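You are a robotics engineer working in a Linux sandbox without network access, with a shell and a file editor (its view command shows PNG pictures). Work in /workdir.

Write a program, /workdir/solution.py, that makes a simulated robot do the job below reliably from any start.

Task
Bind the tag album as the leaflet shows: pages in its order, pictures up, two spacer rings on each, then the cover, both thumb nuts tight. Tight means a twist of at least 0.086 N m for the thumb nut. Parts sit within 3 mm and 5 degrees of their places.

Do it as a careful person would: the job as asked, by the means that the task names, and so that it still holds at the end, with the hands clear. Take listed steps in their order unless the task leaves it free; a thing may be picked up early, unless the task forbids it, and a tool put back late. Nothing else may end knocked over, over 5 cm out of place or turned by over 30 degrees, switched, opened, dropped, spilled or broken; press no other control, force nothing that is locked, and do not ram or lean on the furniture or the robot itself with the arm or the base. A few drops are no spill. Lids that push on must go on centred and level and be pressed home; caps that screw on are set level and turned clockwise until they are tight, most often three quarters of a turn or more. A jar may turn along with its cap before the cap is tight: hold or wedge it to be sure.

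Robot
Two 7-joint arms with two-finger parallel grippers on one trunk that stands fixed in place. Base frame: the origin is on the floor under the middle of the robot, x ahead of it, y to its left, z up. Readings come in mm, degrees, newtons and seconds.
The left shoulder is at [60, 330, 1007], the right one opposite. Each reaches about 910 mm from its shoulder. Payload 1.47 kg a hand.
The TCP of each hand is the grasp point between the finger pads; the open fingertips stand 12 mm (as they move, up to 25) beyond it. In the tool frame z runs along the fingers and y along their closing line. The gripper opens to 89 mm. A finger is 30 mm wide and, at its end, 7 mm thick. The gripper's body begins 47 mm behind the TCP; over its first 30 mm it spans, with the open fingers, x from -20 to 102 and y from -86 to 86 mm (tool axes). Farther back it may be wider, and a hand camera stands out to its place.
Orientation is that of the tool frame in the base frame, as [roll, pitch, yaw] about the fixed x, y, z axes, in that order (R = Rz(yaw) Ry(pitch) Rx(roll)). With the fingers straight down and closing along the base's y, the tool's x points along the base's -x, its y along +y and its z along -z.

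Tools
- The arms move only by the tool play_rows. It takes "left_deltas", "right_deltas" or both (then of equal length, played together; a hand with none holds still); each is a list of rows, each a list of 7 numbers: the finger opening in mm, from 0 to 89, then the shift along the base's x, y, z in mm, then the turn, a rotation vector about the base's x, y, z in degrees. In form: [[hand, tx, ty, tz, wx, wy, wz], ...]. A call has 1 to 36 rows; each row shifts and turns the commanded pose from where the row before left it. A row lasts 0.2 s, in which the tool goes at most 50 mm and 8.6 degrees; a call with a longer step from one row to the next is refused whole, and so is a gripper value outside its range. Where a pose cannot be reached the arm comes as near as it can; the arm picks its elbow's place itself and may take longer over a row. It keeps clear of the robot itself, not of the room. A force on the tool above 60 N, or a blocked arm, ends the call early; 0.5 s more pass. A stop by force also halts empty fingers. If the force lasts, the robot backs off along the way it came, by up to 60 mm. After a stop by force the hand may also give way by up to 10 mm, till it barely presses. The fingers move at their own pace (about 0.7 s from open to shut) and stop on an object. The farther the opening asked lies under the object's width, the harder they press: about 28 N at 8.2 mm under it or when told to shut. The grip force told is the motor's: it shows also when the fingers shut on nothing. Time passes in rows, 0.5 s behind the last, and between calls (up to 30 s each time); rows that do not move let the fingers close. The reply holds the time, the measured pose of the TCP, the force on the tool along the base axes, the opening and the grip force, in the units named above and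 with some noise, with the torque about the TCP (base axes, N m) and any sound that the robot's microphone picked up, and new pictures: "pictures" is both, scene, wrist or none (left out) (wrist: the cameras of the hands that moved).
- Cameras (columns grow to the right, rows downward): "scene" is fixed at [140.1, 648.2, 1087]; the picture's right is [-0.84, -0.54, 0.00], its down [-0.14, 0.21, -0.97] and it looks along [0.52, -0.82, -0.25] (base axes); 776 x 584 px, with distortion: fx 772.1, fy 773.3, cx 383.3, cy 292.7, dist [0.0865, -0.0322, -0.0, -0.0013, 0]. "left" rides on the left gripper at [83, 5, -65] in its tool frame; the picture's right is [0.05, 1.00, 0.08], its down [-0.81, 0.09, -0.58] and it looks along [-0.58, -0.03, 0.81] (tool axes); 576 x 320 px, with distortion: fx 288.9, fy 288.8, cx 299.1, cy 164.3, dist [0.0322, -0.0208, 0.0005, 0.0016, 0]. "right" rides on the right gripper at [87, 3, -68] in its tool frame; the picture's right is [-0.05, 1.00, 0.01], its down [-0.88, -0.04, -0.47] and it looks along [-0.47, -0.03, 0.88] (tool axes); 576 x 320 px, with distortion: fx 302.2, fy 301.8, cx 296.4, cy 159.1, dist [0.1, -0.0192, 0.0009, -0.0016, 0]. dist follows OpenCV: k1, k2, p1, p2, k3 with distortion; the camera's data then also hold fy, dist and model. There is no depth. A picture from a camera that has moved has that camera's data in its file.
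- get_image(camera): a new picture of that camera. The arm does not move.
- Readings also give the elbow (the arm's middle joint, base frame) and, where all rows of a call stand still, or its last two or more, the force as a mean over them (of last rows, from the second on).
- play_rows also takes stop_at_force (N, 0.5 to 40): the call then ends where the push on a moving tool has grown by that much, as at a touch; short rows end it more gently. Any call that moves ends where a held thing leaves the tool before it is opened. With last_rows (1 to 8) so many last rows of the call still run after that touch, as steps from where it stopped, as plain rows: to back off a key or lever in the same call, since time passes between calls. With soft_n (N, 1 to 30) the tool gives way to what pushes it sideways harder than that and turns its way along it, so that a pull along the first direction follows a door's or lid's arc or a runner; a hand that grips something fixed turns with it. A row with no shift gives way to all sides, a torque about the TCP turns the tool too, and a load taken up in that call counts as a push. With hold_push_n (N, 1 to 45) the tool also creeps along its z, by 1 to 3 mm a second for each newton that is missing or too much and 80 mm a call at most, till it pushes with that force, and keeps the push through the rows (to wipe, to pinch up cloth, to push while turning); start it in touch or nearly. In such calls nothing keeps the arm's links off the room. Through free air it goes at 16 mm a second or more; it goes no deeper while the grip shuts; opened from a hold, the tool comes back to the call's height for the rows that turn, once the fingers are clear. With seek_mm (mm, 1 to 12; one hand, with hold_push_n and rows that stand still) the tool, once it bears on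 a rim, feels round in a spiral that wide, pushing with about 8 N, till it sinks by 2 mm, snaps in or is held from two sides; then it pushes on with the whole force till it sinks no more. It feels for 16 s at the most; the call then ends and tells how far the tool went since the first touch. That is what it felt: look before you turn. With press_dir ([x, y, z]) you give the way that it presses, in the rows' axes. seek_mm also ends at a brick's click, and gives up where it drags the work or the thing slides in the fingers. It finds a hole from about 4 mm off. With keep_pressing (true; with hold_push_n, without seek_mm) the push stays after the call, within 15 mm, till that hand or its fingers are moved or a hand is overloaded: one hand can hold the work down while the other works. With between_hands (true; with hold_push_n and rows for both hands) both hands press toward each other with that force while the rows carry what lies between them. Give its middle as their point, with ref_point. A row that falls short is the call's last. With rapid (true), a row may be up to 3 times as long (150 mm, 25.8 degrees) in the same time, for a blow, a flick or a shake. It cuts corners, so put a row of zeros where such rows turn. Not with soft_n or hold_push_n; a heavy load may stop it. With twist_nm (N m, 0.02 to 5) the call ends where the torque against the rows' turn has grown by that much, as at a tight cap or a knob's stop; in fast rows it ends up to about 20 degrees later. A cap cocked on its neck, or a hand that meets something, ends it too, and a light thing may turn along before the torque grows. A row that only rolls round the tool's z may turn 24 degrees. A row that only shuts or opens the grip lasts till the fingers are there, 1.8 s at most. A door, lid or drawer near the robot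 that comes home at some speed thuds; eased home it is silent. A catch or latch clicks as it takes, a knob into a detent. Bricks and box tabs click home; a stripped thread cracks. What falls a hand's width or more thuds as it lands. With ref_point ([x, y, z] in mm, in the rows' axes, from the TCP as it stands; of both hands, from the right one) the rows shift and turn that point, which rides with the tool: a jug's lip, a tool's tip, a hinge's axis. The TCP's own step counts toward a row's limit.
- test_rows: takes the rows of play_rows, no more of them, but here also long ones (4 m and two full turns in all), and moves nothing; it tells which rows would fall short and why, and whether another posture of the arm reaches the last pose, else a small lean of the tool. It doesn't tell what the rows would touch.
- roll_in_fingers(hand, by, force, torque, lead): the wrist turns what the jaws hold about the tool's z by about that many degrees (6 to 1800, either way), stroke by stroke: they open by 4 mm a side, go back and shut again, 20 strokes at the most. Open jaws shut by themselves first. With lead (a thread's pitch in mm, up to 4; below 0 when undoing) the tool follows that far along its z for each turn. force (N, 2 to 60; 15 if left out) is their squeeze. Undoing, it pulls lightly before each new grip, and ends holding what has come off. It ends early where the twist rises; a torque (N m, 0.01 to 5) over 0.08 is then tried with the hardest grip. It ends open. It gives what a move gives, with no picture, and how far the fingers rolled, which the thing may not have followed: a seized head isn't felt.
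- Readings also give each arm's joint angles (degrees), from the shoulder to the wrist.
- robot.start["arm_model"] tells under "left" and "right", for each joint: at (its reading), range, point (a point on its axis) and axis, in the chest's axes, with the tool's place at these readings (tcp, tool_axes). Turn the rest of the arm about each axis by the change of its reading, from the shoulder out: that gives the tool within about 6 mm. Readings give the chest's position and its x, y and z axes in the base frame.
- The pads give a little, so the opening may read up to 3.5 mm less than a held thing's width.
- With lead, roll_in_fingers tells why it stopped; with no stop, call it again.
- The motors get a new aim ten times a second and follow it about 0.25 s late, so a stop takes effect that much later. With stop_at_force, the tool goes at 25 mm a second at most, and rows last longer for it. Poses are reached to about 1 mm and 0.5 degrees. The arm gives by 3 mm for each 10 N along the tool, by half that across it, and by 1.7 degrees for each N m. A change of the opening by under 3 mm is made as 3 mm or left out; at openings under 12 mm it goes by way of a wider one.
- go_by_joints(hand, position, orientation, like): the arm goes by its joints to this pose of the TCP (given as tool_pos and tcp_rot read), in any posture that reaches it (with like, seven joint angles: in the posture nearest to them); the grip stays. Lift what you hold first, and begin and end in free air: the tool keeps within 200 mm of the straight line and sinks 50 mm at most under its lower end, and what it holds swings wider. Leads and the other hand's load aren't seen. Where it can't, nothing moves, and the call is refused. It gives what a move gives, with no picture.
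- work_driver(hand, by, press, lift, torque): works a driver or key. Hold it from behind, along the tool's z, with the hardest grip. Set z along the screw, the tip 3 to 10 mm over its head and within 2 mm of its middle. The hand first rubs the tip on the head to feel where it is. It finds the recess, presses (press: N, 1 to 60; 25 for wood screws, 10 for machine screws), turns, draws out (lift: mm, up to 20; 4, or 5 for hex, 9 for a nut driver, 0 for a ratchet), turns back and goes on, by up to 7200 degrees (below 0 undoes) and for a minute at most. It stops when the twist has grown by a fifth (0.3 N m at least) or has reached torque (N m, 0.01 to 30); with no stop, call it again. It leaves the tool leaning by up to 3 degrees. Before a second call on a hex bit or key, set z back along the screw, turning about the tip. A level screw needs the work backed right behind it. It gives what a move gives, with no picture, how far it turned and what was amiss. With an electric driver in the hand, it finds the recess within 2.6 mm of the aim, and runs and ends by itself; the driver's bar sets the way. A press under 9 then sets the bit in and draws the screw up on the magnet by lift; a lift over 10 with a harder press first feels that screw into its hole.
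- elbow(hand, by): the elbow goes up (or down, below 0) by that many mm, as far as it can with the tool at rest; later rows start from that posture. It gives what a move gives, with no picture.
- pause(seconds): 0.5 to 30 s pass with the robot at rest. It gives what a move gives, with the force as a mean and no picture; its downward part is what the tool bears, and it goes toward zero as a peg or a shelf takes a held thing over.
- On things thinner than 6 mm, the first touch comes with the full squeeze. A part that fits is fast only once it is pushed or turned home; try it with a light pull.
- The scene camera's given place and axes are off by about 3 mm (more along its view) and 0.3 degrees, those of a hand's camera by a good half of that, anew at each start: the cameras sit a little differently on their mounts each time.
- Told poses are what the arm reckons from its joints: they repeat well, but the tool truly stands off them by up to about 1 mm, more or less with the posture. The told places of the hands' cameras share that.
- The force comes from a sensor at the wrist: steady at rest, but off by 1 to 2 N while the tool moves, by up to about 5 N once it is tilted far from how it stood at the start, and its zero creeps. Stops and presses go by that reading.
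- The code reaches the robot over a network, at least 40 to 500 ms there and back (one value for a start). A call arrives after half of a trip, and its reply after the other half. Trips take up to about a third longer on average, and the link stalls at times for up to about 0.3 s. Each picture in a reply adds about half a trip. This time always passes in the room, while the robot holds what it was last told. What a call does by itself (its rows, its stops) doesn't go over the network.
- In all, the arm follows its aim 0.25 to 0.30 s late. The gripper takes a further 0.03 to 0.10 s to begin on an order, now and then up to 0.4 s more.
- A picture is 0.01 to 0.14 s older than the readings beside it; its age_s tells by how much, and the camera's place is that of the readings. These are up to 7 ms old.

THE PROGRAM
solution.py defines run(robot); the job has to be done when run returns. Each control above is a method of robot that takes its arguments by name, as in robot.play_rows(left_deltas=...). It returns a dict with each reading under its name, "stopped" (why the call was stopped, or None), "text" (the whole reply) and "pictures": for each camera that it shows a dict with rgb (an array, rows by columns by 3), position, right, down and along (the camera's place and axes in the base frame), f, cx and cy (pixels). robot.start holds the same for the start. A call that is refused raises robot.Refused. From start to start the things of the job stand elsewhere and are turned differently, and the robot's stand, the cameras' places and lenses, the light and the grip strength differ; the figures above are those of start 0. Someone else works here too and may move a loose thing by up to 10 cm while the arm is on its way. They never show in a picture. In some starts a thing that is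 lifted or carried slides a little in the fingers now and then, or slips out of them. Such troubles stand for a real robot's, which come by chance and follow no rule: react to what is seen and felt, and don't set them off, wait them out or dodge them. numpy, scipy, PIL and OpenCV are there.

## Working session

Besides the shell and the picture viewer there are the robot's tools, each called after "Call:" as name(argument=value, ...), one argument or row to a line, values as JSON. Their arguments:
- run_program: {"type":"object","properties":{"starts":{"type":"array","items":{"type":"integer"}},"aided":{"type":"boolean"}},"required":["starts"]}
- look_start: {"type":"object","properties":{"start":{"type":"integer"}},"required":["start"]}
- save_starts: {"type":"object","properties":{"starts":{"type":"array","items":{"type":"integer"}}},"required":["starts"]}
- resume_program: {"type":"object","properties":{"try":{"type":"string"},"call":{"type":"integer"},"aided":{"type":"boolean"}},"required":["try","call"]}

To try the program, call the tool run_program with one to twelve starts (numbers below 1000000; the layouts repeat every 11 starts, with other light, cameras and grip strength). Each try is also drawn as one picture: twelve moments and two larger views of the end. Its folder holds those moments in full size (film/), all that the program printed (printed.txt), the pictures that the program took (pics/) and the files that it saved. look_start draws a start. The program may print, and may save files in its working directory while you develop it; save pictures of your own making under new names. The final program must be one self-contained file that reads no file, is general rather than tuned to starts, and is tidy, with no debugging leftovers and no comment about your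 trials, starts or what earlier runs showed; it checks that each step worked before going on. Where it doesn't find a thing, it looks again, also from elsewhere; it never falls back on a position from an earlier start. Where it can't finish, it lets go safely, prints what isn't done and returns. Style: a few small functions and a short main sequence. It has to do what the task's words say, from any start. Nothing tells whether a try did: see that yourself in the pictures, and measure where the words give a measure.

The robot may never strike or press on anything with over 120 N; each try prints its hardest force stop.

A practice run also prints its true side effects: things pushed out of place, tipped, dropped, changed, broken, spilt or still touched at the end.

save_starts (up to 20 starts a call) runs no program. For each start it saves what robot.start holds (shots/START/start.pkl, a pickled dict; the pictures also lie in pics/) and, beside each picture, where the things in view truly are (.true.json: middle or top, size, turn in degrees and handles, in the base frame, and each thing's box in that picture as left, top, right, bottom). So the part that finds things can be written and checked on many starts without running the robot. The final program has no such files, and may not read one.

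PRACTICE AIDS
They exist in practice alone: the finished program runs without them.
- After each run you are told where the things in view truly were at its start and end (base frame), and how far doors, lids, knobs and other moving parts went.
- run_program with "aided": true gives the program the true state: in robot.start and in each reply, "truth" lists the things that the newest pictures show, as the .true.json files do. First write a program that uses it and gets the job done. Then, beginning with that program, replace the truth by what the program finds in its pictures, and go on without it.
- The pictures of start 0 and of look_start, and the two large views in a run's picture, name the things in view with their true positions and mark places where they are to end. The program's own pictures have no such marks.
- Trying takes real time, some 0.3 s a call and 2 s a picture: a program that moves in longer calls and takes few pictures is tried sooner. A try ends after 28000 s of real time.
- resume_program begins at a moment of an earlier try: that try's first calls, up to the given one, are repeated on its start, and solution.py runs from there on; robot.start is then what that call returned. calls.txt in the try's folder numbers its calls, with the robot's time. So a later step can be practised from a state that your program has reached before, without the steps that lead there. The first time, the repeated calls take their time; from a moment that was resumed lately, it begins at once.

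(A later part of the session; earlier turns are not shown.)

View /workdir/tmp/leaf0.png

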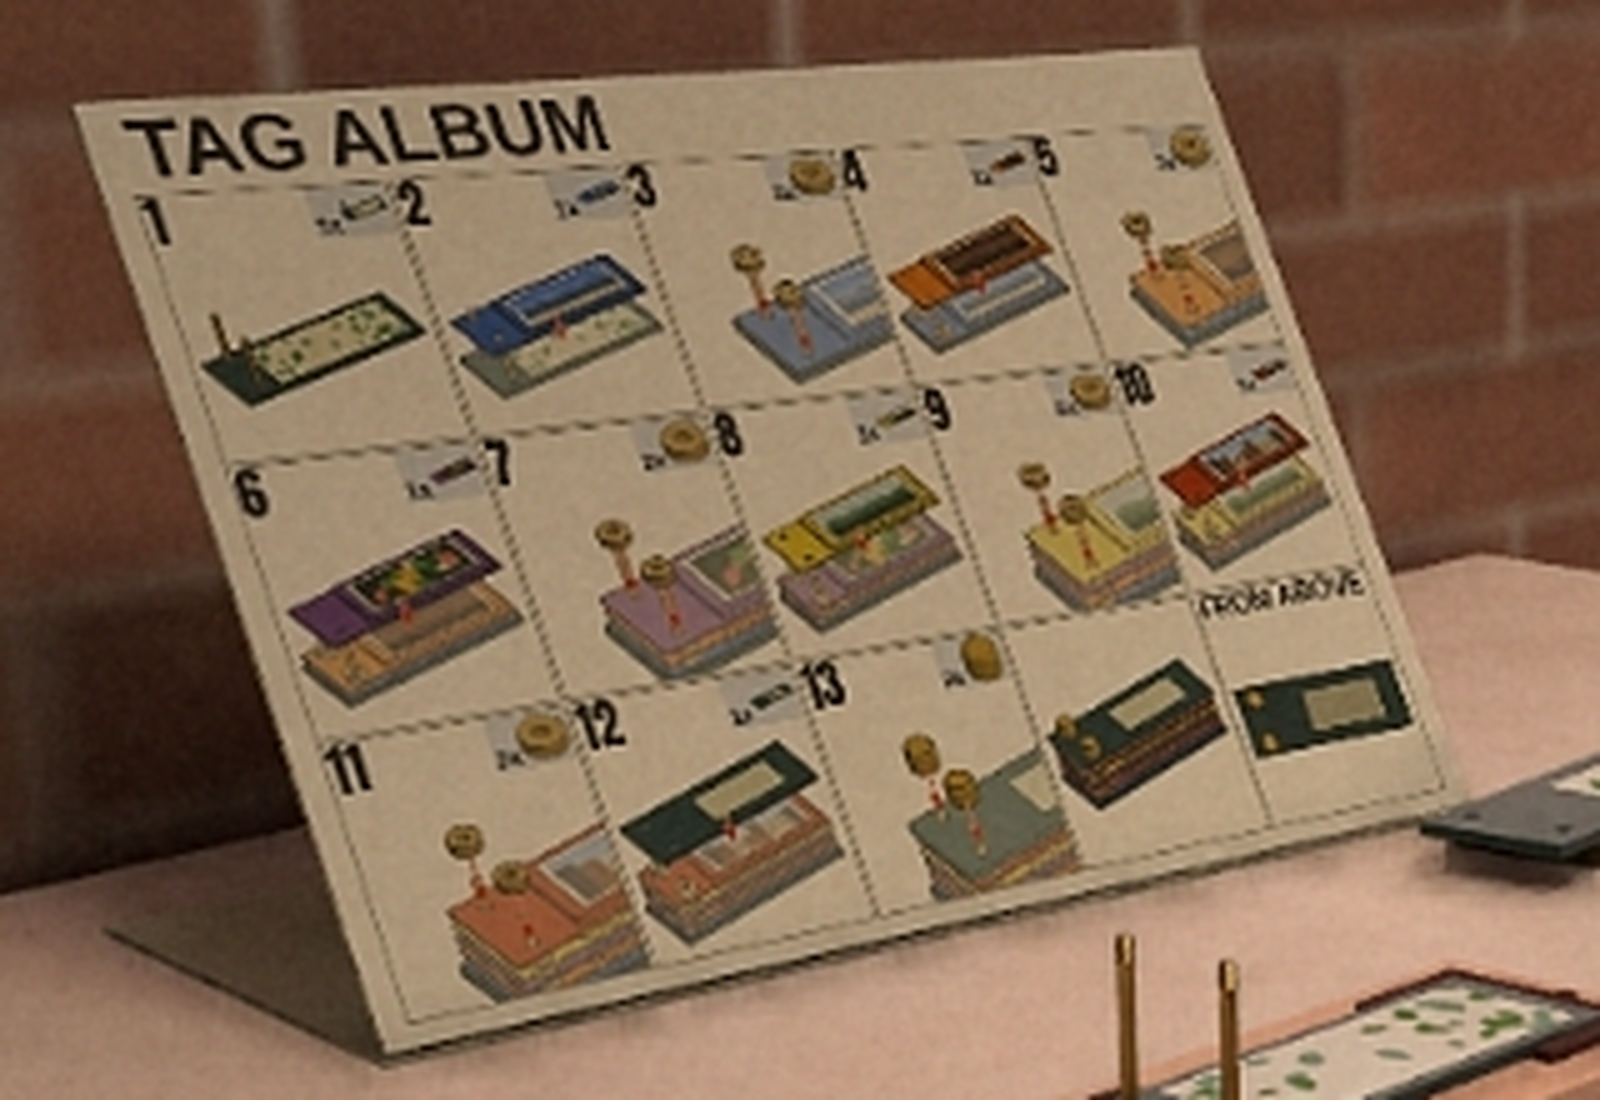

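View /workdir/tmp/work0.png

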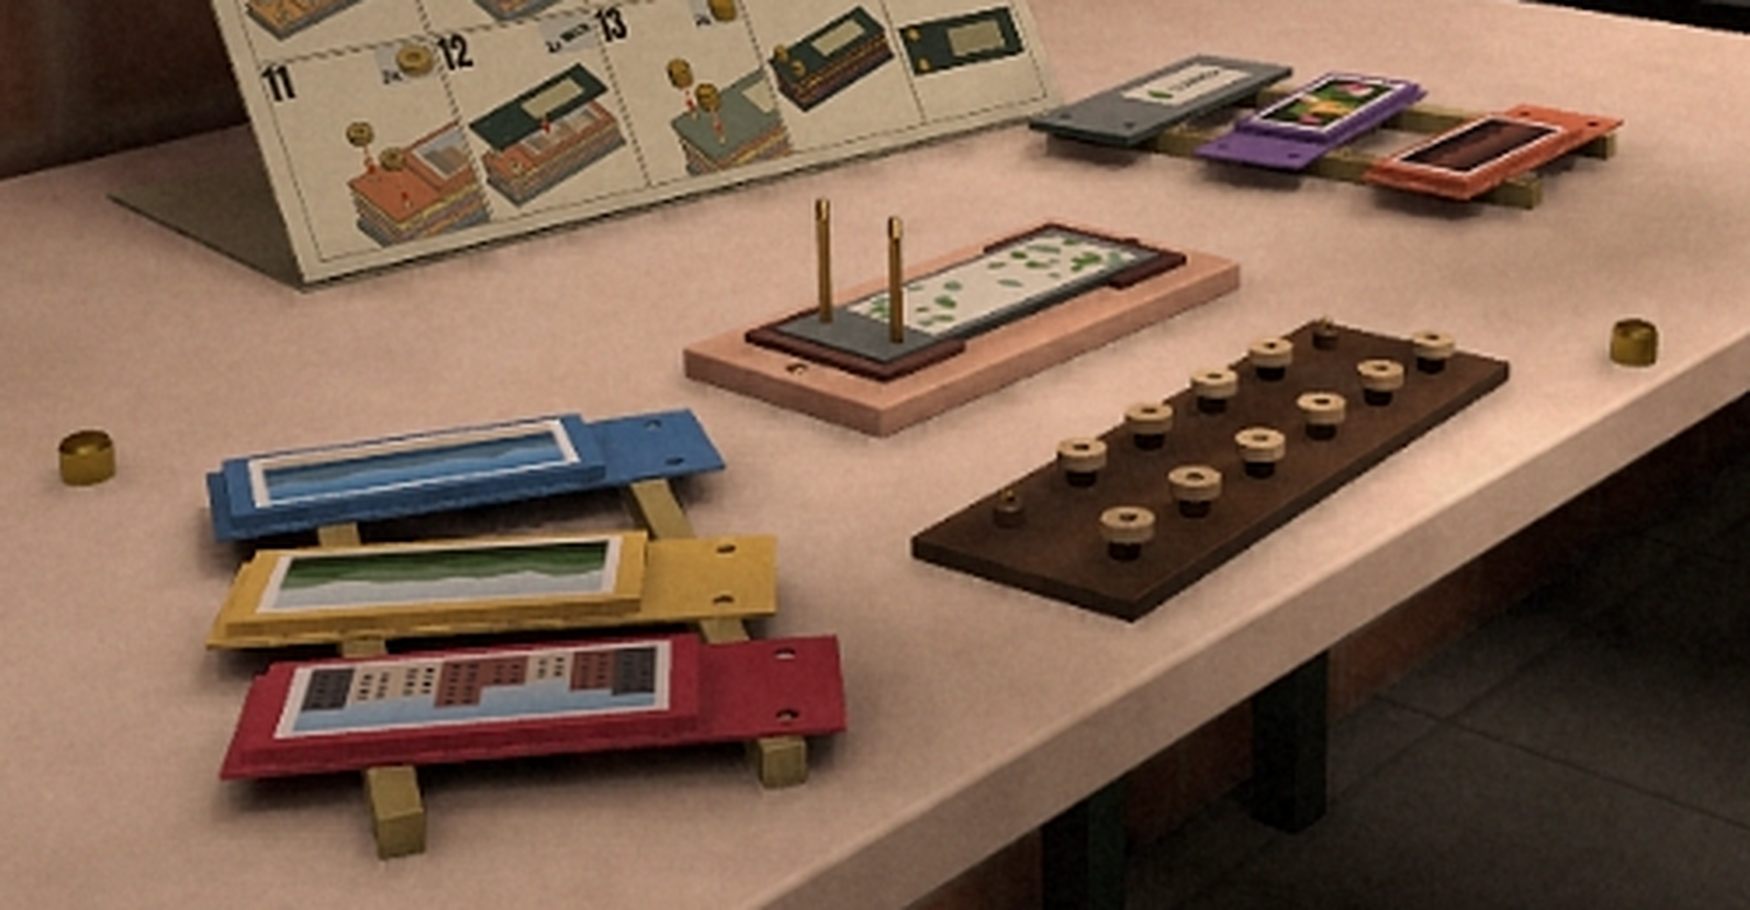

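View /workdir/tmp/scenes0.png

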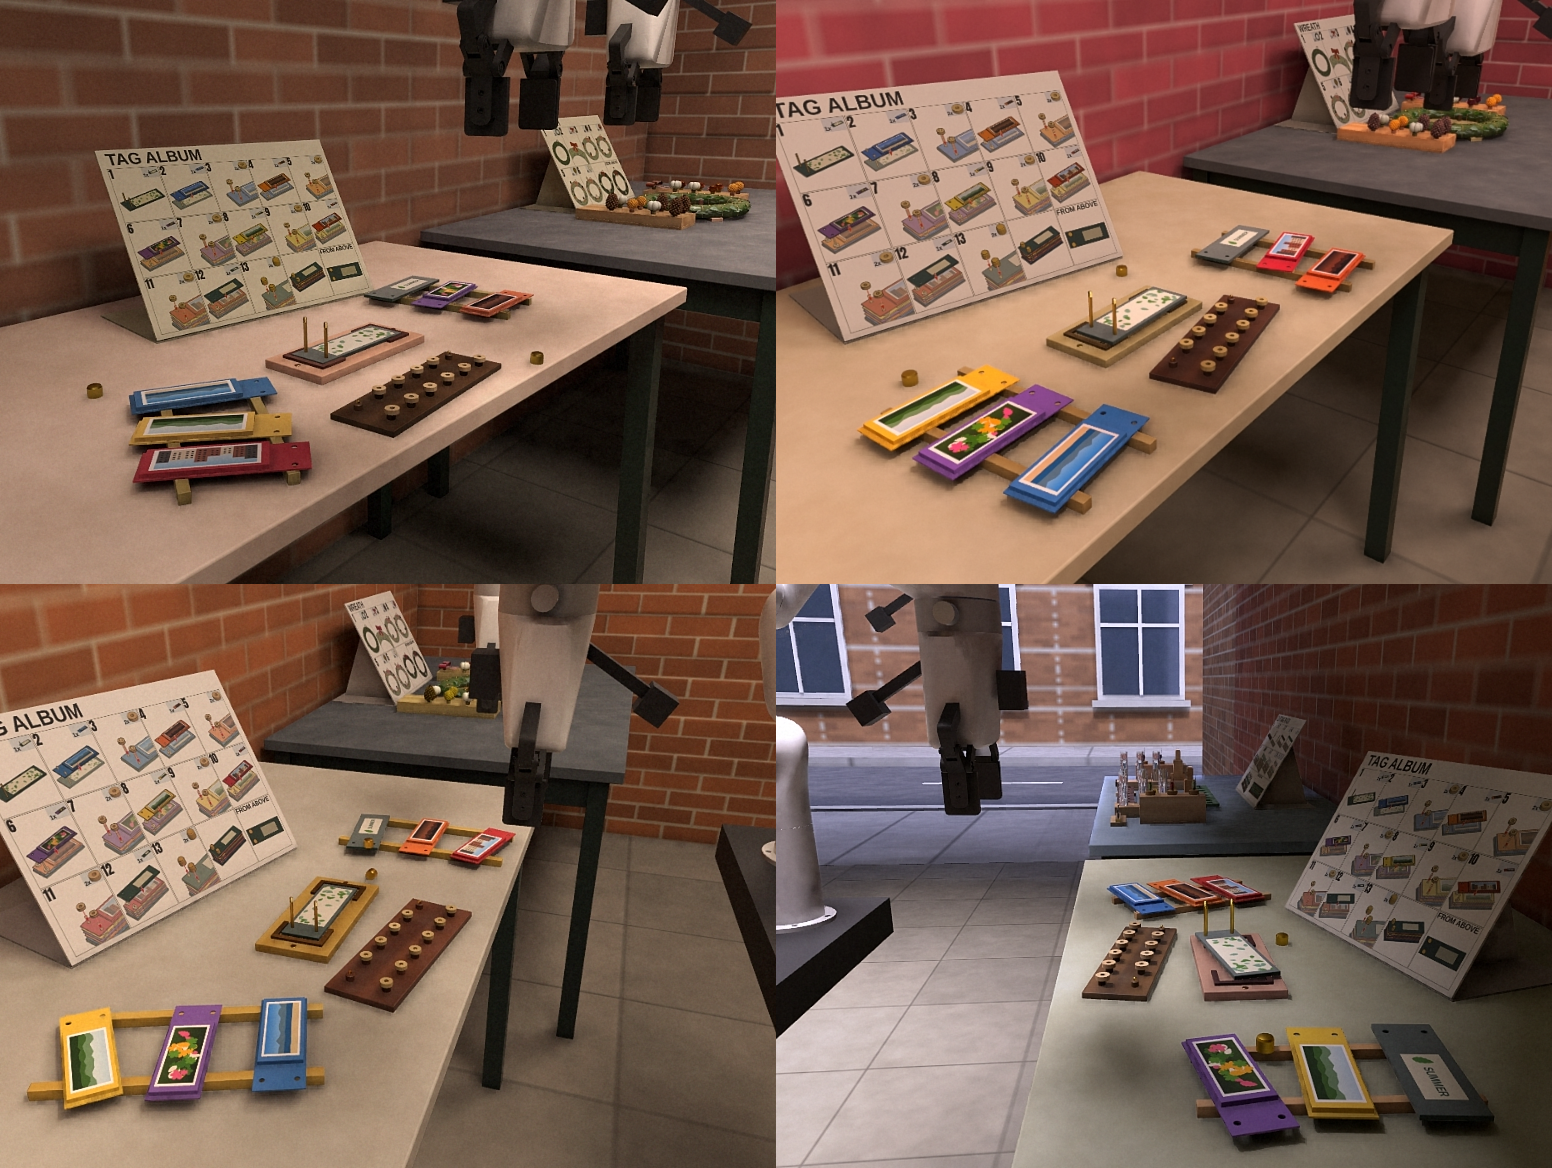

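View /workdir/tmp/scenes1.png

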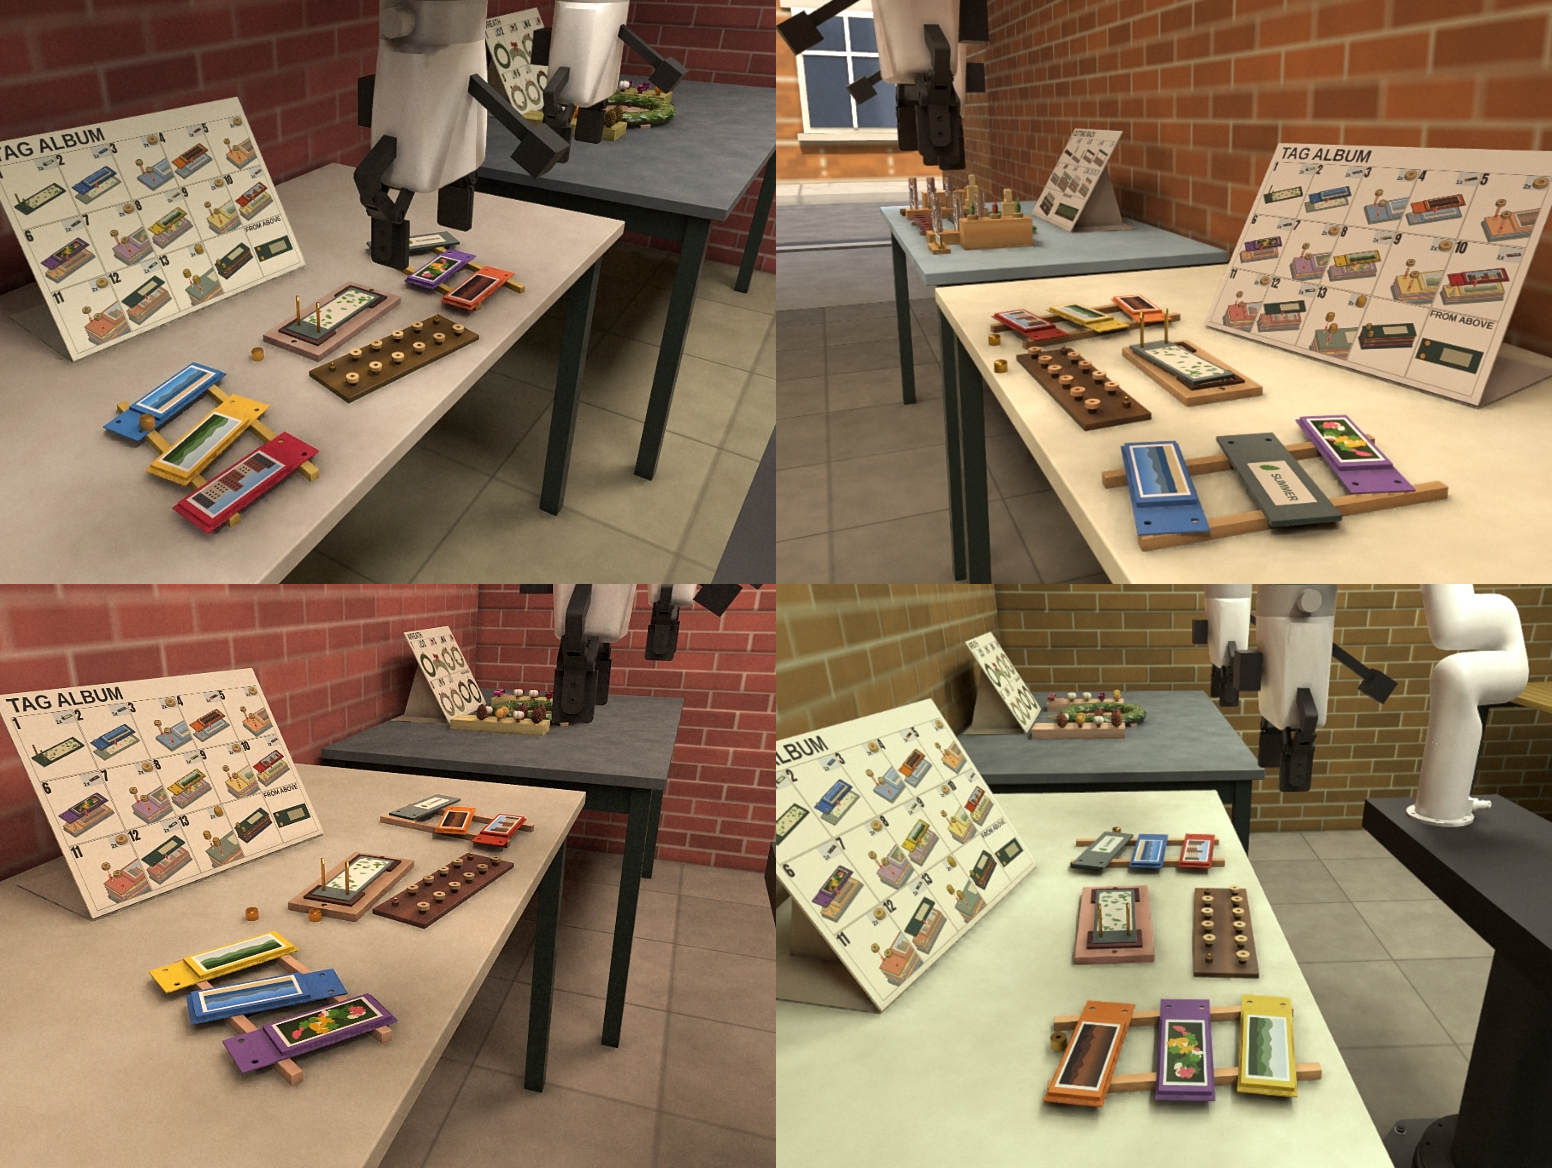

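View /workdir/tmp/scenes2.png

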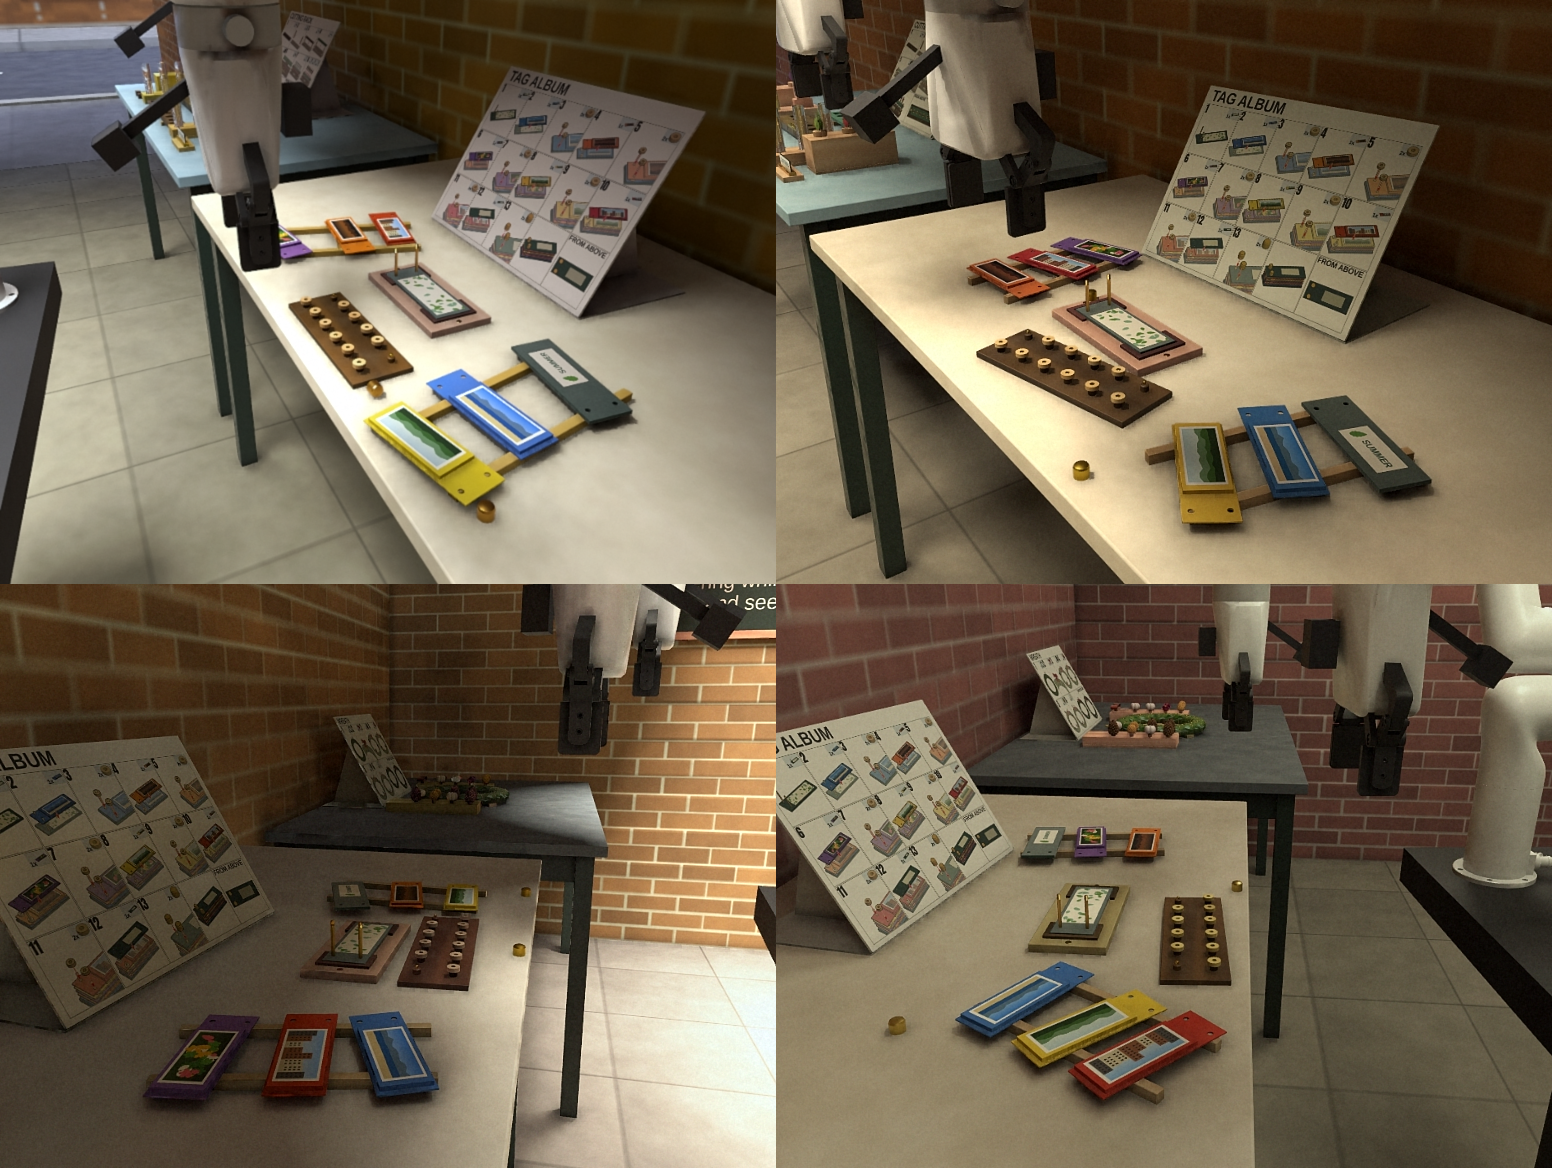

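```bash
cd /workdir && python3 -c "
import json,pickle
for s in range(20):
    T={}
    for c in ['scene','left','right']:
        d=json.load(open(f'shots/{s}/pics/000_{c}.true.json'))
        for x in d['things']:
            T[(x['name'],tuple(x.get('centre',x.get('top',[0]))))]=x
    st=pickle.load(open(f'shots/{s}/start.pkl','rb'))
    print('---',s,st['left_tool_pos'],st['left_tcp_rot'],st['right_tool_pos'],st['right_tcp_rot'],st['chest position'],st['pictures']['scene']['position'])
    rings=[x for x in T.values() if x['name']=='spacer ring']
    print('  rings',len(rings),rings[0]['size'],rings[0]['foot_top_z'],[tuple(int(v) for v in x['centre'][:2]) for x in rings])
    for k,x in sorted(T.items()):
        if x['name']!='spacer ring': print('  ',*[v for a,v in x.items() if a!='box'])
"
```

```text
--- 0 [382.4, 84.5, 1067.4] [-180.0, 0.0, 179.9] [387.1, -254.5, 1059.6] [179.9, -0.1, 179.8] [-0.1, 0.1, 1007.0] [ 140.1  648.2 1087. ]
  rings 10 [16.0, 16.0, 5.0] [758.0, 763.0] [(580, -154), (582, -116), (583, -76), (585, -37), (535, -192), (537, -154), (538, -114), (540, -74), (541, -35), (542, 3)]
   blue page [751.0, 69.0, 758.0] [155.0, 54.0, 7.0] 53.0 0 [755.0, 762.0]
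   front cover [808.0, -458.0, 757.0] [159.0, 56.0, 5.0] -90.0 0 [755.0, 760.0]
   orange page [632.0, -461.0, 758.0] [155.0, 54.0, 7.0] 87.0 0 [755.0, 762.0]
   purple page [726.0, -460.0, 758.0] [155.0, 54.0, 7.0] -86.0 0 [755.0, 762.0]
   red page [616.0, 174.0, 758.0] [155.0, 54.0, 7.0] 41.0 0 [755.0, 762.0]
   yellow page [677.0, 128.0, 758.0] [155.0, 54.0, 7.0] 39.0 0 [755.0, 762.0]
--- 1 [376.0, 108.7, 1094.2] [180.0, 0.0, 180.0] [415.2, -203.9, 1041.6] [-180.0, 0.0, 179.9] [0.1, 0.1, 1007.0] [ 153.4  747.  1190.3]
  rings 10 [17.0, 17.0, 5.0] [754.0, 759.0] [(636, -55), (629, -16), (621, 23), (614, 61), (601, -104), (594, -63), (585, -25), (577, 13), (570, 53), (563, 91)]
   blue page [576.0, 296.0, 753.0] [165.0, 57.0, 7.0] 97.0 0 [750.0, 757.0]
   front cover [757.0, -290.0, 752.0] [169.0, 59.0, 5.0] -84.0 0 [750.0, 755.0]
   orange page [576.0, -280.0, 753.0] [165.0, 57.0, 7.0] -84.0 0 [750.0, 757.0]
   purple page [674.0, 313.0, 753.0] [165.0, 57.0, 7.0] 90.0 0 [750.0, 757.0]
   red page [668.0, -309.0, 753.0] [165.0, 57.0, 7.0] -76.0 0 [750.0, 757.0]
   yellow page [755.0, 315.0, 753.0] [165.0, 57.0, 7.0] 88.0 0 [750.0, 757.0]
--- 2 [465.2, 262.3, 1017.3] [-179.9, 0.2, -180.0] [561.7, -275.8, 982.2] [-180.0, 0.0, -180.0] [0.2, -0.2, 1006.9] [ 431.2  900.7 1231.3]
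  rings 10 [15.0, 15.0, 5.0] [750.0, 755.0] [(620, 33), (628, 72), (636, 112), (645, 151), (565, 3), (573, 43), (582, 82), (590, 122), (599, 161), (607, 201)]
   blue page [687.0, 324.0, 749.0] [147.0, 51.0, 6.0] -71.0 0 [745.0, 752.0]
   front cover [752.0, -251.0, 748.0] [151.0, 53.0, 5.0] -83.0 0 [745.0, 750.0]
   orange page [655.0, -257.0, 749.0] [147.0, 51.0, 6.0] -93.0 0 [745.0, 752.0]
   purple page [775.0, 360.0, 749.0] [147.0, 51.0, 6.0] 108.0 0 [745.0, 752.0]
   red page [553.0, -246.0, 749.0] [147.0, 51.0, 6.0] 72.0 0 [745.0, 752.0]
   yellow page [866.0, 392.0, 749.0] [147.0, 51.0, 6.0] 128.0 0 [745.0, 752.0]
--- 3 [346.5, 306.4, 1104.8] [-179.9, 0.1, 179.9] [456.4, -77.8, 999.7] [180.0, 0.0, 179.9] [0.3, -0.2, 1007.0] [ 642.8 -844.2 1107.5]
  rings 10 [17.0, 17.0, 5.0] [761.0, 767.0] [(614, 54), (620, 93), (625, 133), (633, 173), (568, 20), (572, 61), (578, 100), (584, 139), (593, 180), (599, 220)]
   blue page [601.0, 383.0, 760.0] [168.0, 58.0, 7.0] 113.0 0 [756.0, 764.0]
   front cover [885.0, -201.0, 759.0] [172.0, 60.0, 5.0] -92.0 0 [756.0, 762.0]
   orange page [677.0, 420.0, 760.0] [168.0, 58.0, 7.0] -61.0 0 [756.0, 764.0]
   purple page [706.0, -220.0, 760.0] [168.0, 58.0, 7.0] 103.0 0 [756.0, 764.0]
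   red page [751.0, 445.0, 760.0] [168.0, 58.0, 7.0] -65.0 0 [756.0, 764.0]
   yellow page [795.0, -200.0, 760.0] [168.0, 58.0, 7.0] -92.0 0 [756.0, 764.0]
--- 4 [421.9, 190.3, 1033.4] [-179.9, 0.0, 179.9] [437.3, -151.9, 1031.0] [180.0, 0.1, 179.9] [0.0, -0.0, 1007.2] [ 131.9  661.3 1253.2]
  rings 10 [16.0, 16.0, 5.0] [747.0, 752.0] [(609, -104), (618, -67), (626, -28), (634, 7), (558, -132), (567, -94), (576, -57), (584, -19), (594, 18), (602, 56)]
   blue page [761.0, 217.0, 745.0] [155.0, 54.0, 7.0] -83.0 0 [742.0, 748.0]
   front cover [786.0, -364.0, 744.0] [159.0, 56.0, 5.0] -125.0 0 [742.0, 747.0]
   orange page [605.0, -278.0, 745.0] [155.0, 54.0, 7.0] 92.0 0 [742.0, 748.0]
   purple page [690.0, -305.0, 745.0] [155.0, 54.0, 7.0] 93.0 0 [742.0, 748.0]
   red page [580.0, 261.0, 745.0] [155.0, 54.0, 7.0] 87.0 0 [742.0, 748.0]
   yellow page [665.0, 236.0, 745.0] [155.0, 54.0, 7.0] 100.0 0 [742.0, 748.0]
--- 5 [491.6, 107.6, 1012.1] [179.9, 0.0, 179.9] [411.1, -214.3, 1046.0] [-179.8, 0.0, 179.8] [0.1, -0.2, 1007.0] [ 276.5 -916.5 1066.9]
  rings 10 [17.0, 17.0, 5.0] [759.0, 764.0] [(617, -138), (619, -96), (619, -51), (620, -10), (575, -180), (575, -137), (577, -93), (579, -51), (581, -9), (581, 35)]
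   blue page [562.0, -367.0, 758.0] [162.0, 56.0, 7.0] 70.0 0 [754.0, 761.0]
   front cover [658.0, -397.0, 757.0] [166.0, 58.0, 5.0] -106.0 0 [754.0, 759.0]
   orange page [817.0, 201.0, 758.0] [162.0, 56.0, 7.0] 82.0 0 [754.0, 761.0]
   purple page [753.0, -387.0, 758.0] [162.0, 56.0, 7.0] 70.0 0 [754.0, 761.0]
   red page [621.0, 184.0, 758.0] [162.0, 56.0, 7.0] 97.0 0 [754.0, 761.0]
   yellow page [716.0, 188.0, 758.0] [162.0, 56.0, 7.0] 99.0 0 [754.0, 761.0]
--- 6 [410.7, 212.8, 1059.6] [180.0, 0.0, -180.0] [365.1, -141.1, 1077.3] [180.0, 0.0, -179.9] [-0.0, 0.1, 1007.1] [ 331.4  837.8 1145.2]
  rings 10 [16.0, 16.0, 5.0] [759.0, 764.0] [(614, -126), (623, -87), (632, -47), (641, -6), (563, -158), (573, -117), (582, -78), (591, -37), (600, 3), (608, 43)]
   blue page [687.0, 297.0, 760.0] [155.0, 54.0, 7.0] 42.0 0 [757.0, 763.0]
   front cover [756.0, -391.0, 759.0] [159.0, 56.0, 5.0] -105.0 0 [757.0, 762.0]
   orange page [680.0, -339.0, 760.0] [155.0, 54.0, 7.0] 99.0 0 [757.0, 763.0]
   purple page [614.0, 337.0, 760.0] [155.0, 54.0, 7.0] -128.0 0 [757.0, 763.0]
   red page [593.0, -311.0, 760.0] [155.0, 54.0, 7.0] -92.0 0 [757.0, 763.0]
   yellow page [767.0, 252.0, 760.0] [155.0, 54.0, 7.0] -122.0 0 [757.0, 763.0]
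--- 7 [536.2, 221.0, 998.0] [-180.0, 0.1, -179.9] [521.8, -250.2, 1003.5] [-180.0, 0.1, -179.9] [0.1, 0.2, 1006.8] [ 719.5  909.6 1178.4]
  rings 10 [16.0, 16.0, 5.0] [757.0, 762.0] [(587, 50), (593, 88), (598, 127), (601, 165), (541, 17), (545, 55), (550, 93), (556, 133), (561, 171), (566, 210)]
   blue page [657.0, -167.0, 757.0] [157.0, 54.0, 7.0] 81.0 0 [754.0, 760.0]
   front cover [736.0, -173.0, 756.0] [161.0, 56.0, 5.0] -110.0 0 [754.0, 759.0]
   orange page [747.0, 366.0, 757.0] [157.0, 54.0, 7.0] 77.0 0 [754.0, 760.0]
   purple page [656.0, 369.0, 757.0] [157.0, 54.0, 7.0] 84.0 0 [754.0, 760.0]
   red page [574.0, -160.0, 757.0] [157.0, 54.0, 7.0] 79.0 0 [754.0, 760.0]
   yellow page [573.0, 369.0, 757.0] [157.0, 54.0, 7.0] 78.0 0 [754.0, 760.0]
--- 8 [439.1, 145.7, 1050.6] [180.0, 0.2, 179.8] [419.1, -196.1, 1017.5] [-180.0, 0.0, -179.9] [0.1, 0.0, 1007.0] [ 350.8 -723.8 1229.2]
  rings 10 [16.0, 16.0, 5.0] [763.0, 768.0] [(598, -13), (594, 22), (589, 60), (584, 97), (558, -57), (554, -19), (548, 16), (544, 55), (539, 92), (534, 129)]
   blue page [672.0, -186.0, 761.0] [161.0, 56.0, 7.0] -76.0 0 [758.0, 765.0]
   front cover [792.0, -162.0, 760.0] [165.0, 58.0, 5.0] 91.0 0 [758.0, 763.0]
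   orange page [673.0, 367.0, 761.0] [161.0, 56.0, 7.0] 88.0 0 [758.0, 765.0]
   purple page [548.0, 388.0, 761.0] [161.0, 56.0, 7.0] 102.0 0 [758.0, 765.0]
   red page [761.0, 375.0, 761.0] [161.0, 56.0, 7.0] -96.0 0 [758.0, 765.0]
   yellow page [583.0, -224.0, 761.0] [161.0, 56.0, 7.0] 109.0 0 [758.0, 765.0]
--- 9 [449.2, 110.8, 1057.8] [-180.0, 0.0, 179.9] [425.6, -322.2, 1027.7] [-179.9, 0.1, -179.9] [0.1, 0.1, 1007.1] [ 117.6 -885.  1222.6]
  rings 10 [16.0, 16.0, 5.0] [764.0, 769.0] [(617, -238), (611, -198), (605, -159), (598, -119), (580, -284), (574, -245), (567, -205), (561, -166), (555, -127), (548, -88)]
   blue page [652.0, -453.0, 762.0] [152.0, 53.0, 7.0] -124.0 0 [759.0, 765.0]
   front cover [725.0, -497.0, 761.0] [156.0, 54.0, 5.0] -114.0 0 [759.0, 764.0]
   orange page [672.0, 105.0, 762.0] [152.0, 53.0, 7.0] 91.0 0 [759.0, 765.0]
   purple page [844.0, 114.0, 762.0] [152.0, 53.0, 7.0] -74.0 0 [759.0, 765.0]
   red page [758.0, 112.0, 762.0] [152.0, 53.0, 7.0] -77.0 0 [759.0, 765.0]
   yellow page [570.0, -430.0, 762.0] [152.0, 53.0, 7.0] 52.0 0 [759.0, 765.0]
--- 10 [427.9, 319.3, 1046.1] [179.9, 0.0, 180.0] [383.8, -76.9, 1089.2] [180.0, 0.0, 179.9] [0.2, 0.2, 1007.0] [ 380.9  945.7 1074.1]
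  rings 10 [16.0, 16.0, 5.0] [751.0, 756.0] [(654, -15), (647, 27), (639, 69), (632, 112), (616, -65), (609, -23), (602, 20), (595, 62), (587, 105), (580, 147)]
   blue page [589.0, 358.0, 750.0] [159.0, 55.0, 7.0] 121.0 0 [747.0, 754.0]
   front cover [836.0, -137.0, 749.0] [164.0, 57.0, 5.0] -64.0 0 [747.0, 752.0]
   orange page [748.0, -181.0, 750.0] [159.0, 55.0, 7.0] 108.0 0 [747.0, 754.0]
   purple page [753.0, 419.0, 750.0] [159.0, 55.0, 7.0] 103.0 0 [747.0, 754.0]
   red page [667.0, 386.0, 750.0] [159.0, 55.0, 7.0] 110.0 0 [747.0, 754.0]
   yellow page [653.0, -195.0, 750.0] [159.0, 55.0, 7.0] 102.0 0 [747.0, 754.0]
--- 11 [434.6, 158.4, 1030.5] [179.9, -0.1, 179.8] [497.0, -260.2, 1007.9] [-179.8, 0.1, -180.0] [-0.0, 0.0, 1007.2] [ 612.3  762.5 1165.2]
  rings 10 [16.0, 16.0, 5.0] [758.0, 763.0] [(580, -154), (582, -116), (583, -76), (585, -37), (535, -192), (537, -154), (538, -115), (540, -74), (541, -35), (542, 3)]
   blue page [751.0, 69.0, 758.0] [155.0, 54.0, 7.0] 53.0 0 [755.0, 762.0]
   front cover [808.0, -458.0, 757.0] [159.0, 56.0, 5.0] -90.0 0 [755.0, 760.0]
   orange page [632.0, -461.0, 758.0] [155.0, 54.0, 7.0] 87.0 0 [755.0, 762.0]
   purple page [726.0, -460.0, 758.0] [155.0, 54.0, 7.0] -86.0 0 [755.0, 762.0]
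   red page [616.0, 174.0, 758.0] [155.0, 54.0, 7.0] 41.0 0 [755.0, 762.0]
   yellow page [677.0, 128.0, 758.0] [155.0, 54.0, 7.0] 39.0 0 [755.0, 762.0]
--- 12 [428.8, 173.5, 1063.0] [-180.0, -0.1, 180.0] [457.4, -210.9, 1007.9] [-179.9, 0.3, -179.8] [-0.1, 0.0, 1007.0] [  87.8 1118.3 1216.2]
  rings 10 [17.0, 17.0, 5.0] [754.0, 759.0] [(636, -55), (629, -16), (621, 23), (614, 61), (601, -104), (594, -63), (584, -25), (577, 13), (570, 53), (563, 91)]
   blue page [576.0, 296.0, 753.0] [165.0, 57.0, 7.0] 97.0 0 [750.0, 757.0]
   front cover [757.0, -290.0, 752.0] [169.0, 59.0, 5.0] -84.0 0 [750.0, 755.0]
   orange page [576.0, -280.0, 753.0] [165.0, 57.0, 7.0] -84.0 0 [750.0, 757.0]
   purple page [674.0, 313.0, 753.0] [165.0, 57.0, 7.0] 90.0 0 [750.0, 757.0]
   red page [668.0, -309.0, 753.0] [165.0, 57.0, 7.0] -76.0 0 [750.0, 757.0]
   yellow page [755.0, 315.0, 753.0] [165.0, 57.0, 7.0] 88.0 0 [750.0, 757.0]
--- 13 [483.0, 214.1, 985.8] [-180.0, 0.0, 179.9] [424.6, -183.6, 1053.1] [-180.0, 0.0, -180.0] [0.1, 0.1, 1006.9] [ 101.5 -619.3 1148.3]
  rings 10 [15.0, 15.0, 5.0] [750.0, 755.0] [(620, 33), (628, 72), (636, 112), (645, 151), (565, 3), (573, 43), (582, 82), (590, 122), (599, 161), (607, 201)]
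   blue page [687.0, 324.0, 749.0] [147.0, 51.0, 6.0] -71.0 0 [745.0, 752.0]
   front cover [752.0, -251.0, 748.0] [151.0, 53.0, 5.0] -83.0 0 [745.0, 750.0]
   orange page [655.0, -257.0, 749.0] [147.0, 51.0, 6.0] -93.0 0 [745.0, 752.0]
   purple page [775.0, 360.0, 749.0] [147.0, 51.0, 6.0] 108.0 0 [745.0, 752.0]
   red page [553.0, -246.0, 749.0] [147.0, 51.0, 6.0] 72.0 0 [745.0, 752.0]
   yellow page [866.0, 392.0, 749.0] [147.0, 51.0, 6.0] 128.0 0 [745.0, 752.0]
--- 14 [430.2, 267.9, 1040.9] [-180.0, 0.0, -180.0] [460.7, -41.7, 1031.3] [180.0, 0.0, 180.0] [-0.0, 0.2, 1006.9] [-101.2  702.7 1127.7]
  rings 10 [17.0, 17.0, 5.0] [761.0, 767.0] [(614, 54), (620, 93), (625, 133), (633, 173), (568, 20), (572, 61), (578, 100), (584, 139), (593, 180), (599, 220)]
   blue page [601.0, 383.0, 760.0] [168.0, 58.0, 7.0] 113.0 0 [756.0, 764.0]
   front cover [885.0, -201.0, 759.0] [172.0, 60.0, 5.0] -92.0 0 [756.0, 762.0]
   orange page [677.0, 420.0, 760.0] [168.0, 58.0, 7.0] -61.0 0 [756.0, 764.0]
   purple page [706.0, -220.0, 760.0] [168.0, 58.0, 7.0] 103.0 0 [756.0, 764.0]
   red page [751.0, 445.0, 760.0] [168.0, 58.0, 7.0] -65.0 0 [756.0, 764.0]
   yellow page [795.0, -200.0, 760.0] [168.0, 58.0, 7.0] -92.0 0 [756.0, 764.0]
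--- 15 [405.6, 222.9, 1065.0] [180.0, 0.0, -180.0] [479.7, -200.1, 988.2] [-180.0, 0.0, 180.0] [0.1, -0.2, 1007.0] [ 323.2  787.8 1179.8]
  rings 10 [16.0, 16.0, 5.0] [747.0, 752.0] [(609, -104), (618, -67), (626, -29), (634, 7), (558, -132), (567, -94), (576, -57), (584, -19), (594, 18), (602, 56)]
   blue page [761.0, 217.0, 745.0] [155.0, 54.0, 7.0] -83.0 0 [742.0, 748.0]
   front cover [786.0, -364.0, 744.0] [159.0, 56.0, 5.0] -125.0 0 [742.0, 747.0]
   orange page [605.0, -278.0, 745.0] [155.0, 54.0, 7.0] 92.0 0 [742.0, 748.0]
   purple page [690.0, -305.0, 745.0] [155.0, 54.0, 7.0] 93.0 0 [742.0, 748.0]
   red page [580.0, 261.0, 745.0] [155.0, 54.0, 7.0] 87.0 0 [742.0, 748.0]
   yellow page [665.0, 236.0, 745.0] [155.0, 54.0, 7.0] 100.0 0 [742.0, 748.0]
--- 16 [449.7, 109.6, 1049.4] [180.0, 0.0, 179.9] [467.1, -255.1, 1003.0] [-180.0, 0.1, 180.0] [0.0, -0.0, 1006.8] [ 107.4  580.8 1219.6]
  rings 10 [17.0, 17.0, 5.0] [759.0, 764.0] [(617, -138), (619, -96), (619, -51), (620, -10), (575, -180), (575, -137), (577, -94), (579, -51), (581, -9), (581, 35)]
   blue page [562.0, -367.0, 758.0] [162.0, 56.0, 7.0] 70.0 0 [754.0, 761.0]
   front cover [658.0, -397.0, 757.0] [166.0, 58.0, 5.0] -106.0 0 [754.0, 759.0]
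   orange page [817.0, 201.0, 758.0] [162.0, 56.0, 7.0] 82.0 0 [754.0, 761.0]
   purple page [753.0, -387.0, 758.0] [162.0, 56.0, 7.0] 70.0 0 [754.0, 761.0]
   red page [621.0, 184.0, 758.0] [162.0, 56.0, 7.0] 97.0 0 [754.0, 761.0]
   yellow page [716.0, 188.0, 758.0] [162.0, 56.0, 7.0] 99.0 0 [754.0, 761.0]
--- 17 [368.4, 133.8, 1082.9] [180.0, 0.1, -180.0] [443.3, -243.6, 1000.6] [-180.0, 0.0, -180.0] [0.1, 0.0, 1007.0] [ 195.4  789.9 1075.3]
  rings 10 [16.0, 16.0, 5.0] [759.0, 764.0] [(614, -126), (623, -87), (632, -47), (641, -6), (563, -158), (573, -117), (582, -78), (591, -37), (600, 3), (608, 43)]
   blue page [687.0, 297.0, 760.0] [155.0, 54.0, 7.0] 42.0 0 [757.0, 763.0]
   front cover [756.0, -391.0, 759.0] [159.0, 56.0, 5.0] -105.0 0 [757.0, 762.0]
   orange page [680.0, -339.0, 760.0] [155.0, 54.0, 7.0] 99.0 0 [757.0, 763.0]
   purple page [614.0, 337.0, 760.0] [155.0, 54.0, 7.0] -128.0 0 [757.0, 763.0]
   red page [593.0, -311.0, 760.0] [155.0, 54.0, 7.0] -92.0 0 [757.0, 763.0]
   yellow page [767.0, 252.0, 760.0] [155.0, 54.0, 7.0] -122.0 0 [757.0, 763.0]
--- 18 [443.4, 132.8, 992.3] [180.0, 0.0, 180.0] [403.9, -227.1, 1088.6] [179.8, 0.0, 179.9] [0.0, -0.1, 1007.0] [ 784.2  926.7 1058. ]
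  rings 10 [16.0, 16.0, 5.0] [757.0, 762.0] [(587, 50), (593, 88), (598, 127), (601, 165), (541, 17), (545, 55), (550, 93), (556, 133), (561, 171), (566, 210)]
   blue page [657.0, -167.0, 757.0] [157.0, 54.0, 7.0] 81.0 0 [754.0, 760.0]
   front cover [736.0, -173.0, 756.0] [161.0, 56.0, 5.0] -110.0 0 [754.0, 759.0]
   orange page [748.0, 365.0, 757.0] [157.0, 54.0, 7.0] 78.0 0 [754.0, 760.0]
   purple page [656.0, 369.0, 757.0] [157.0, 54.0, 7.0] 84.0 0 [754.0, 760.0]
   red page [574.0, -160.0, 757.0] [157.0, 54.0, 7.0] 79.0 0 [754.0, 760.0]
   yellow page [573.0, 369.0, 757.0] [157.0, 54.0, 7.0] 78.0 0 [754.0, 760.0]
--- 19 [435.0, 158.4, 1017.1] [-180.0, 0.0, -179.9] [468.6, -164.2, 1045.1] [-179.9, 0.1, -179.7] [0.0, 0.1, 1006.9] [  20.4  656.9 1274.3]
  rings 10 [16.0, 16.0, 5.0] [763.0, 768.0] [(598, -13), (594, 22), (589, 60), (584, 97), (558, -57), (554, -19), (548, 16), (544, 55), (539, 92), (534, 129)]
   blue page [672.0, -186.0, 761.0] [161.0, 56.0, 7.0] -76.0 0 [758.0, 765.0]
   front cover [792.0, -162.0, 760.0] [165.0, 58.0, 5.0] 91.0 0 [758.0, 763.0]
   orange page [673.0, 367.0, 761.0] [161.0, 56.0, 7.0] 88.0 0 [758.0, 765.0]
   purple page [548.0, 388.0, 761.0] [161.0, 56.0, 7.0] 102.0 0 [758.0, 765.0]
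   red page [761.0, 375.0, 761.0] [161.0, 56.0, 7.0] -96.0 0 [758.0, 765.0]
   yellow page [583.0, -224.0, 761.0] [161.0, 56.0, 7.0] 109.0 0 [758.0, 765.0]
```

```bash
cd /workdir && python3 -c "
from PIL import Image
cr={2:(310,210,470,330),3:(380,290,540,420),'3b':(400,420,560,540),4:(90,340,290,490),7:(240,400,400,520),'7b':(270,220,430,340),8:(350,360,590,540),9:(250,240,410,360),14:None}
W=Image.new('RGB',(1600,1200))
i=0
for k,b in cr.items():
    if b is None: continue
    s=str(k).rstrip('b')
    W.paste(Image.open(f'shots/{s}/pics/000_scene.png').crop(b).resize((533,400),Image.LANCZOS),(533*(i%3),400*(i//3))); i+=1
W.paste(Image.open(f'shots/14/pics/000_scene.png').resize((533,400),Image.LANCZOS),(533*2,800))
W.save('tmp/z.png')
W=Image.new('RGB',(776*2,584*2))
for i,s in enumerate([13,14,15,18]):
    W.paste(Image.open(f'shots/{s}/pics/000_scene.png'),(776*(i%2),584*(i//2)))
W.save(f'tmp/scenes3.png')
"
```

```text
(no output)
```

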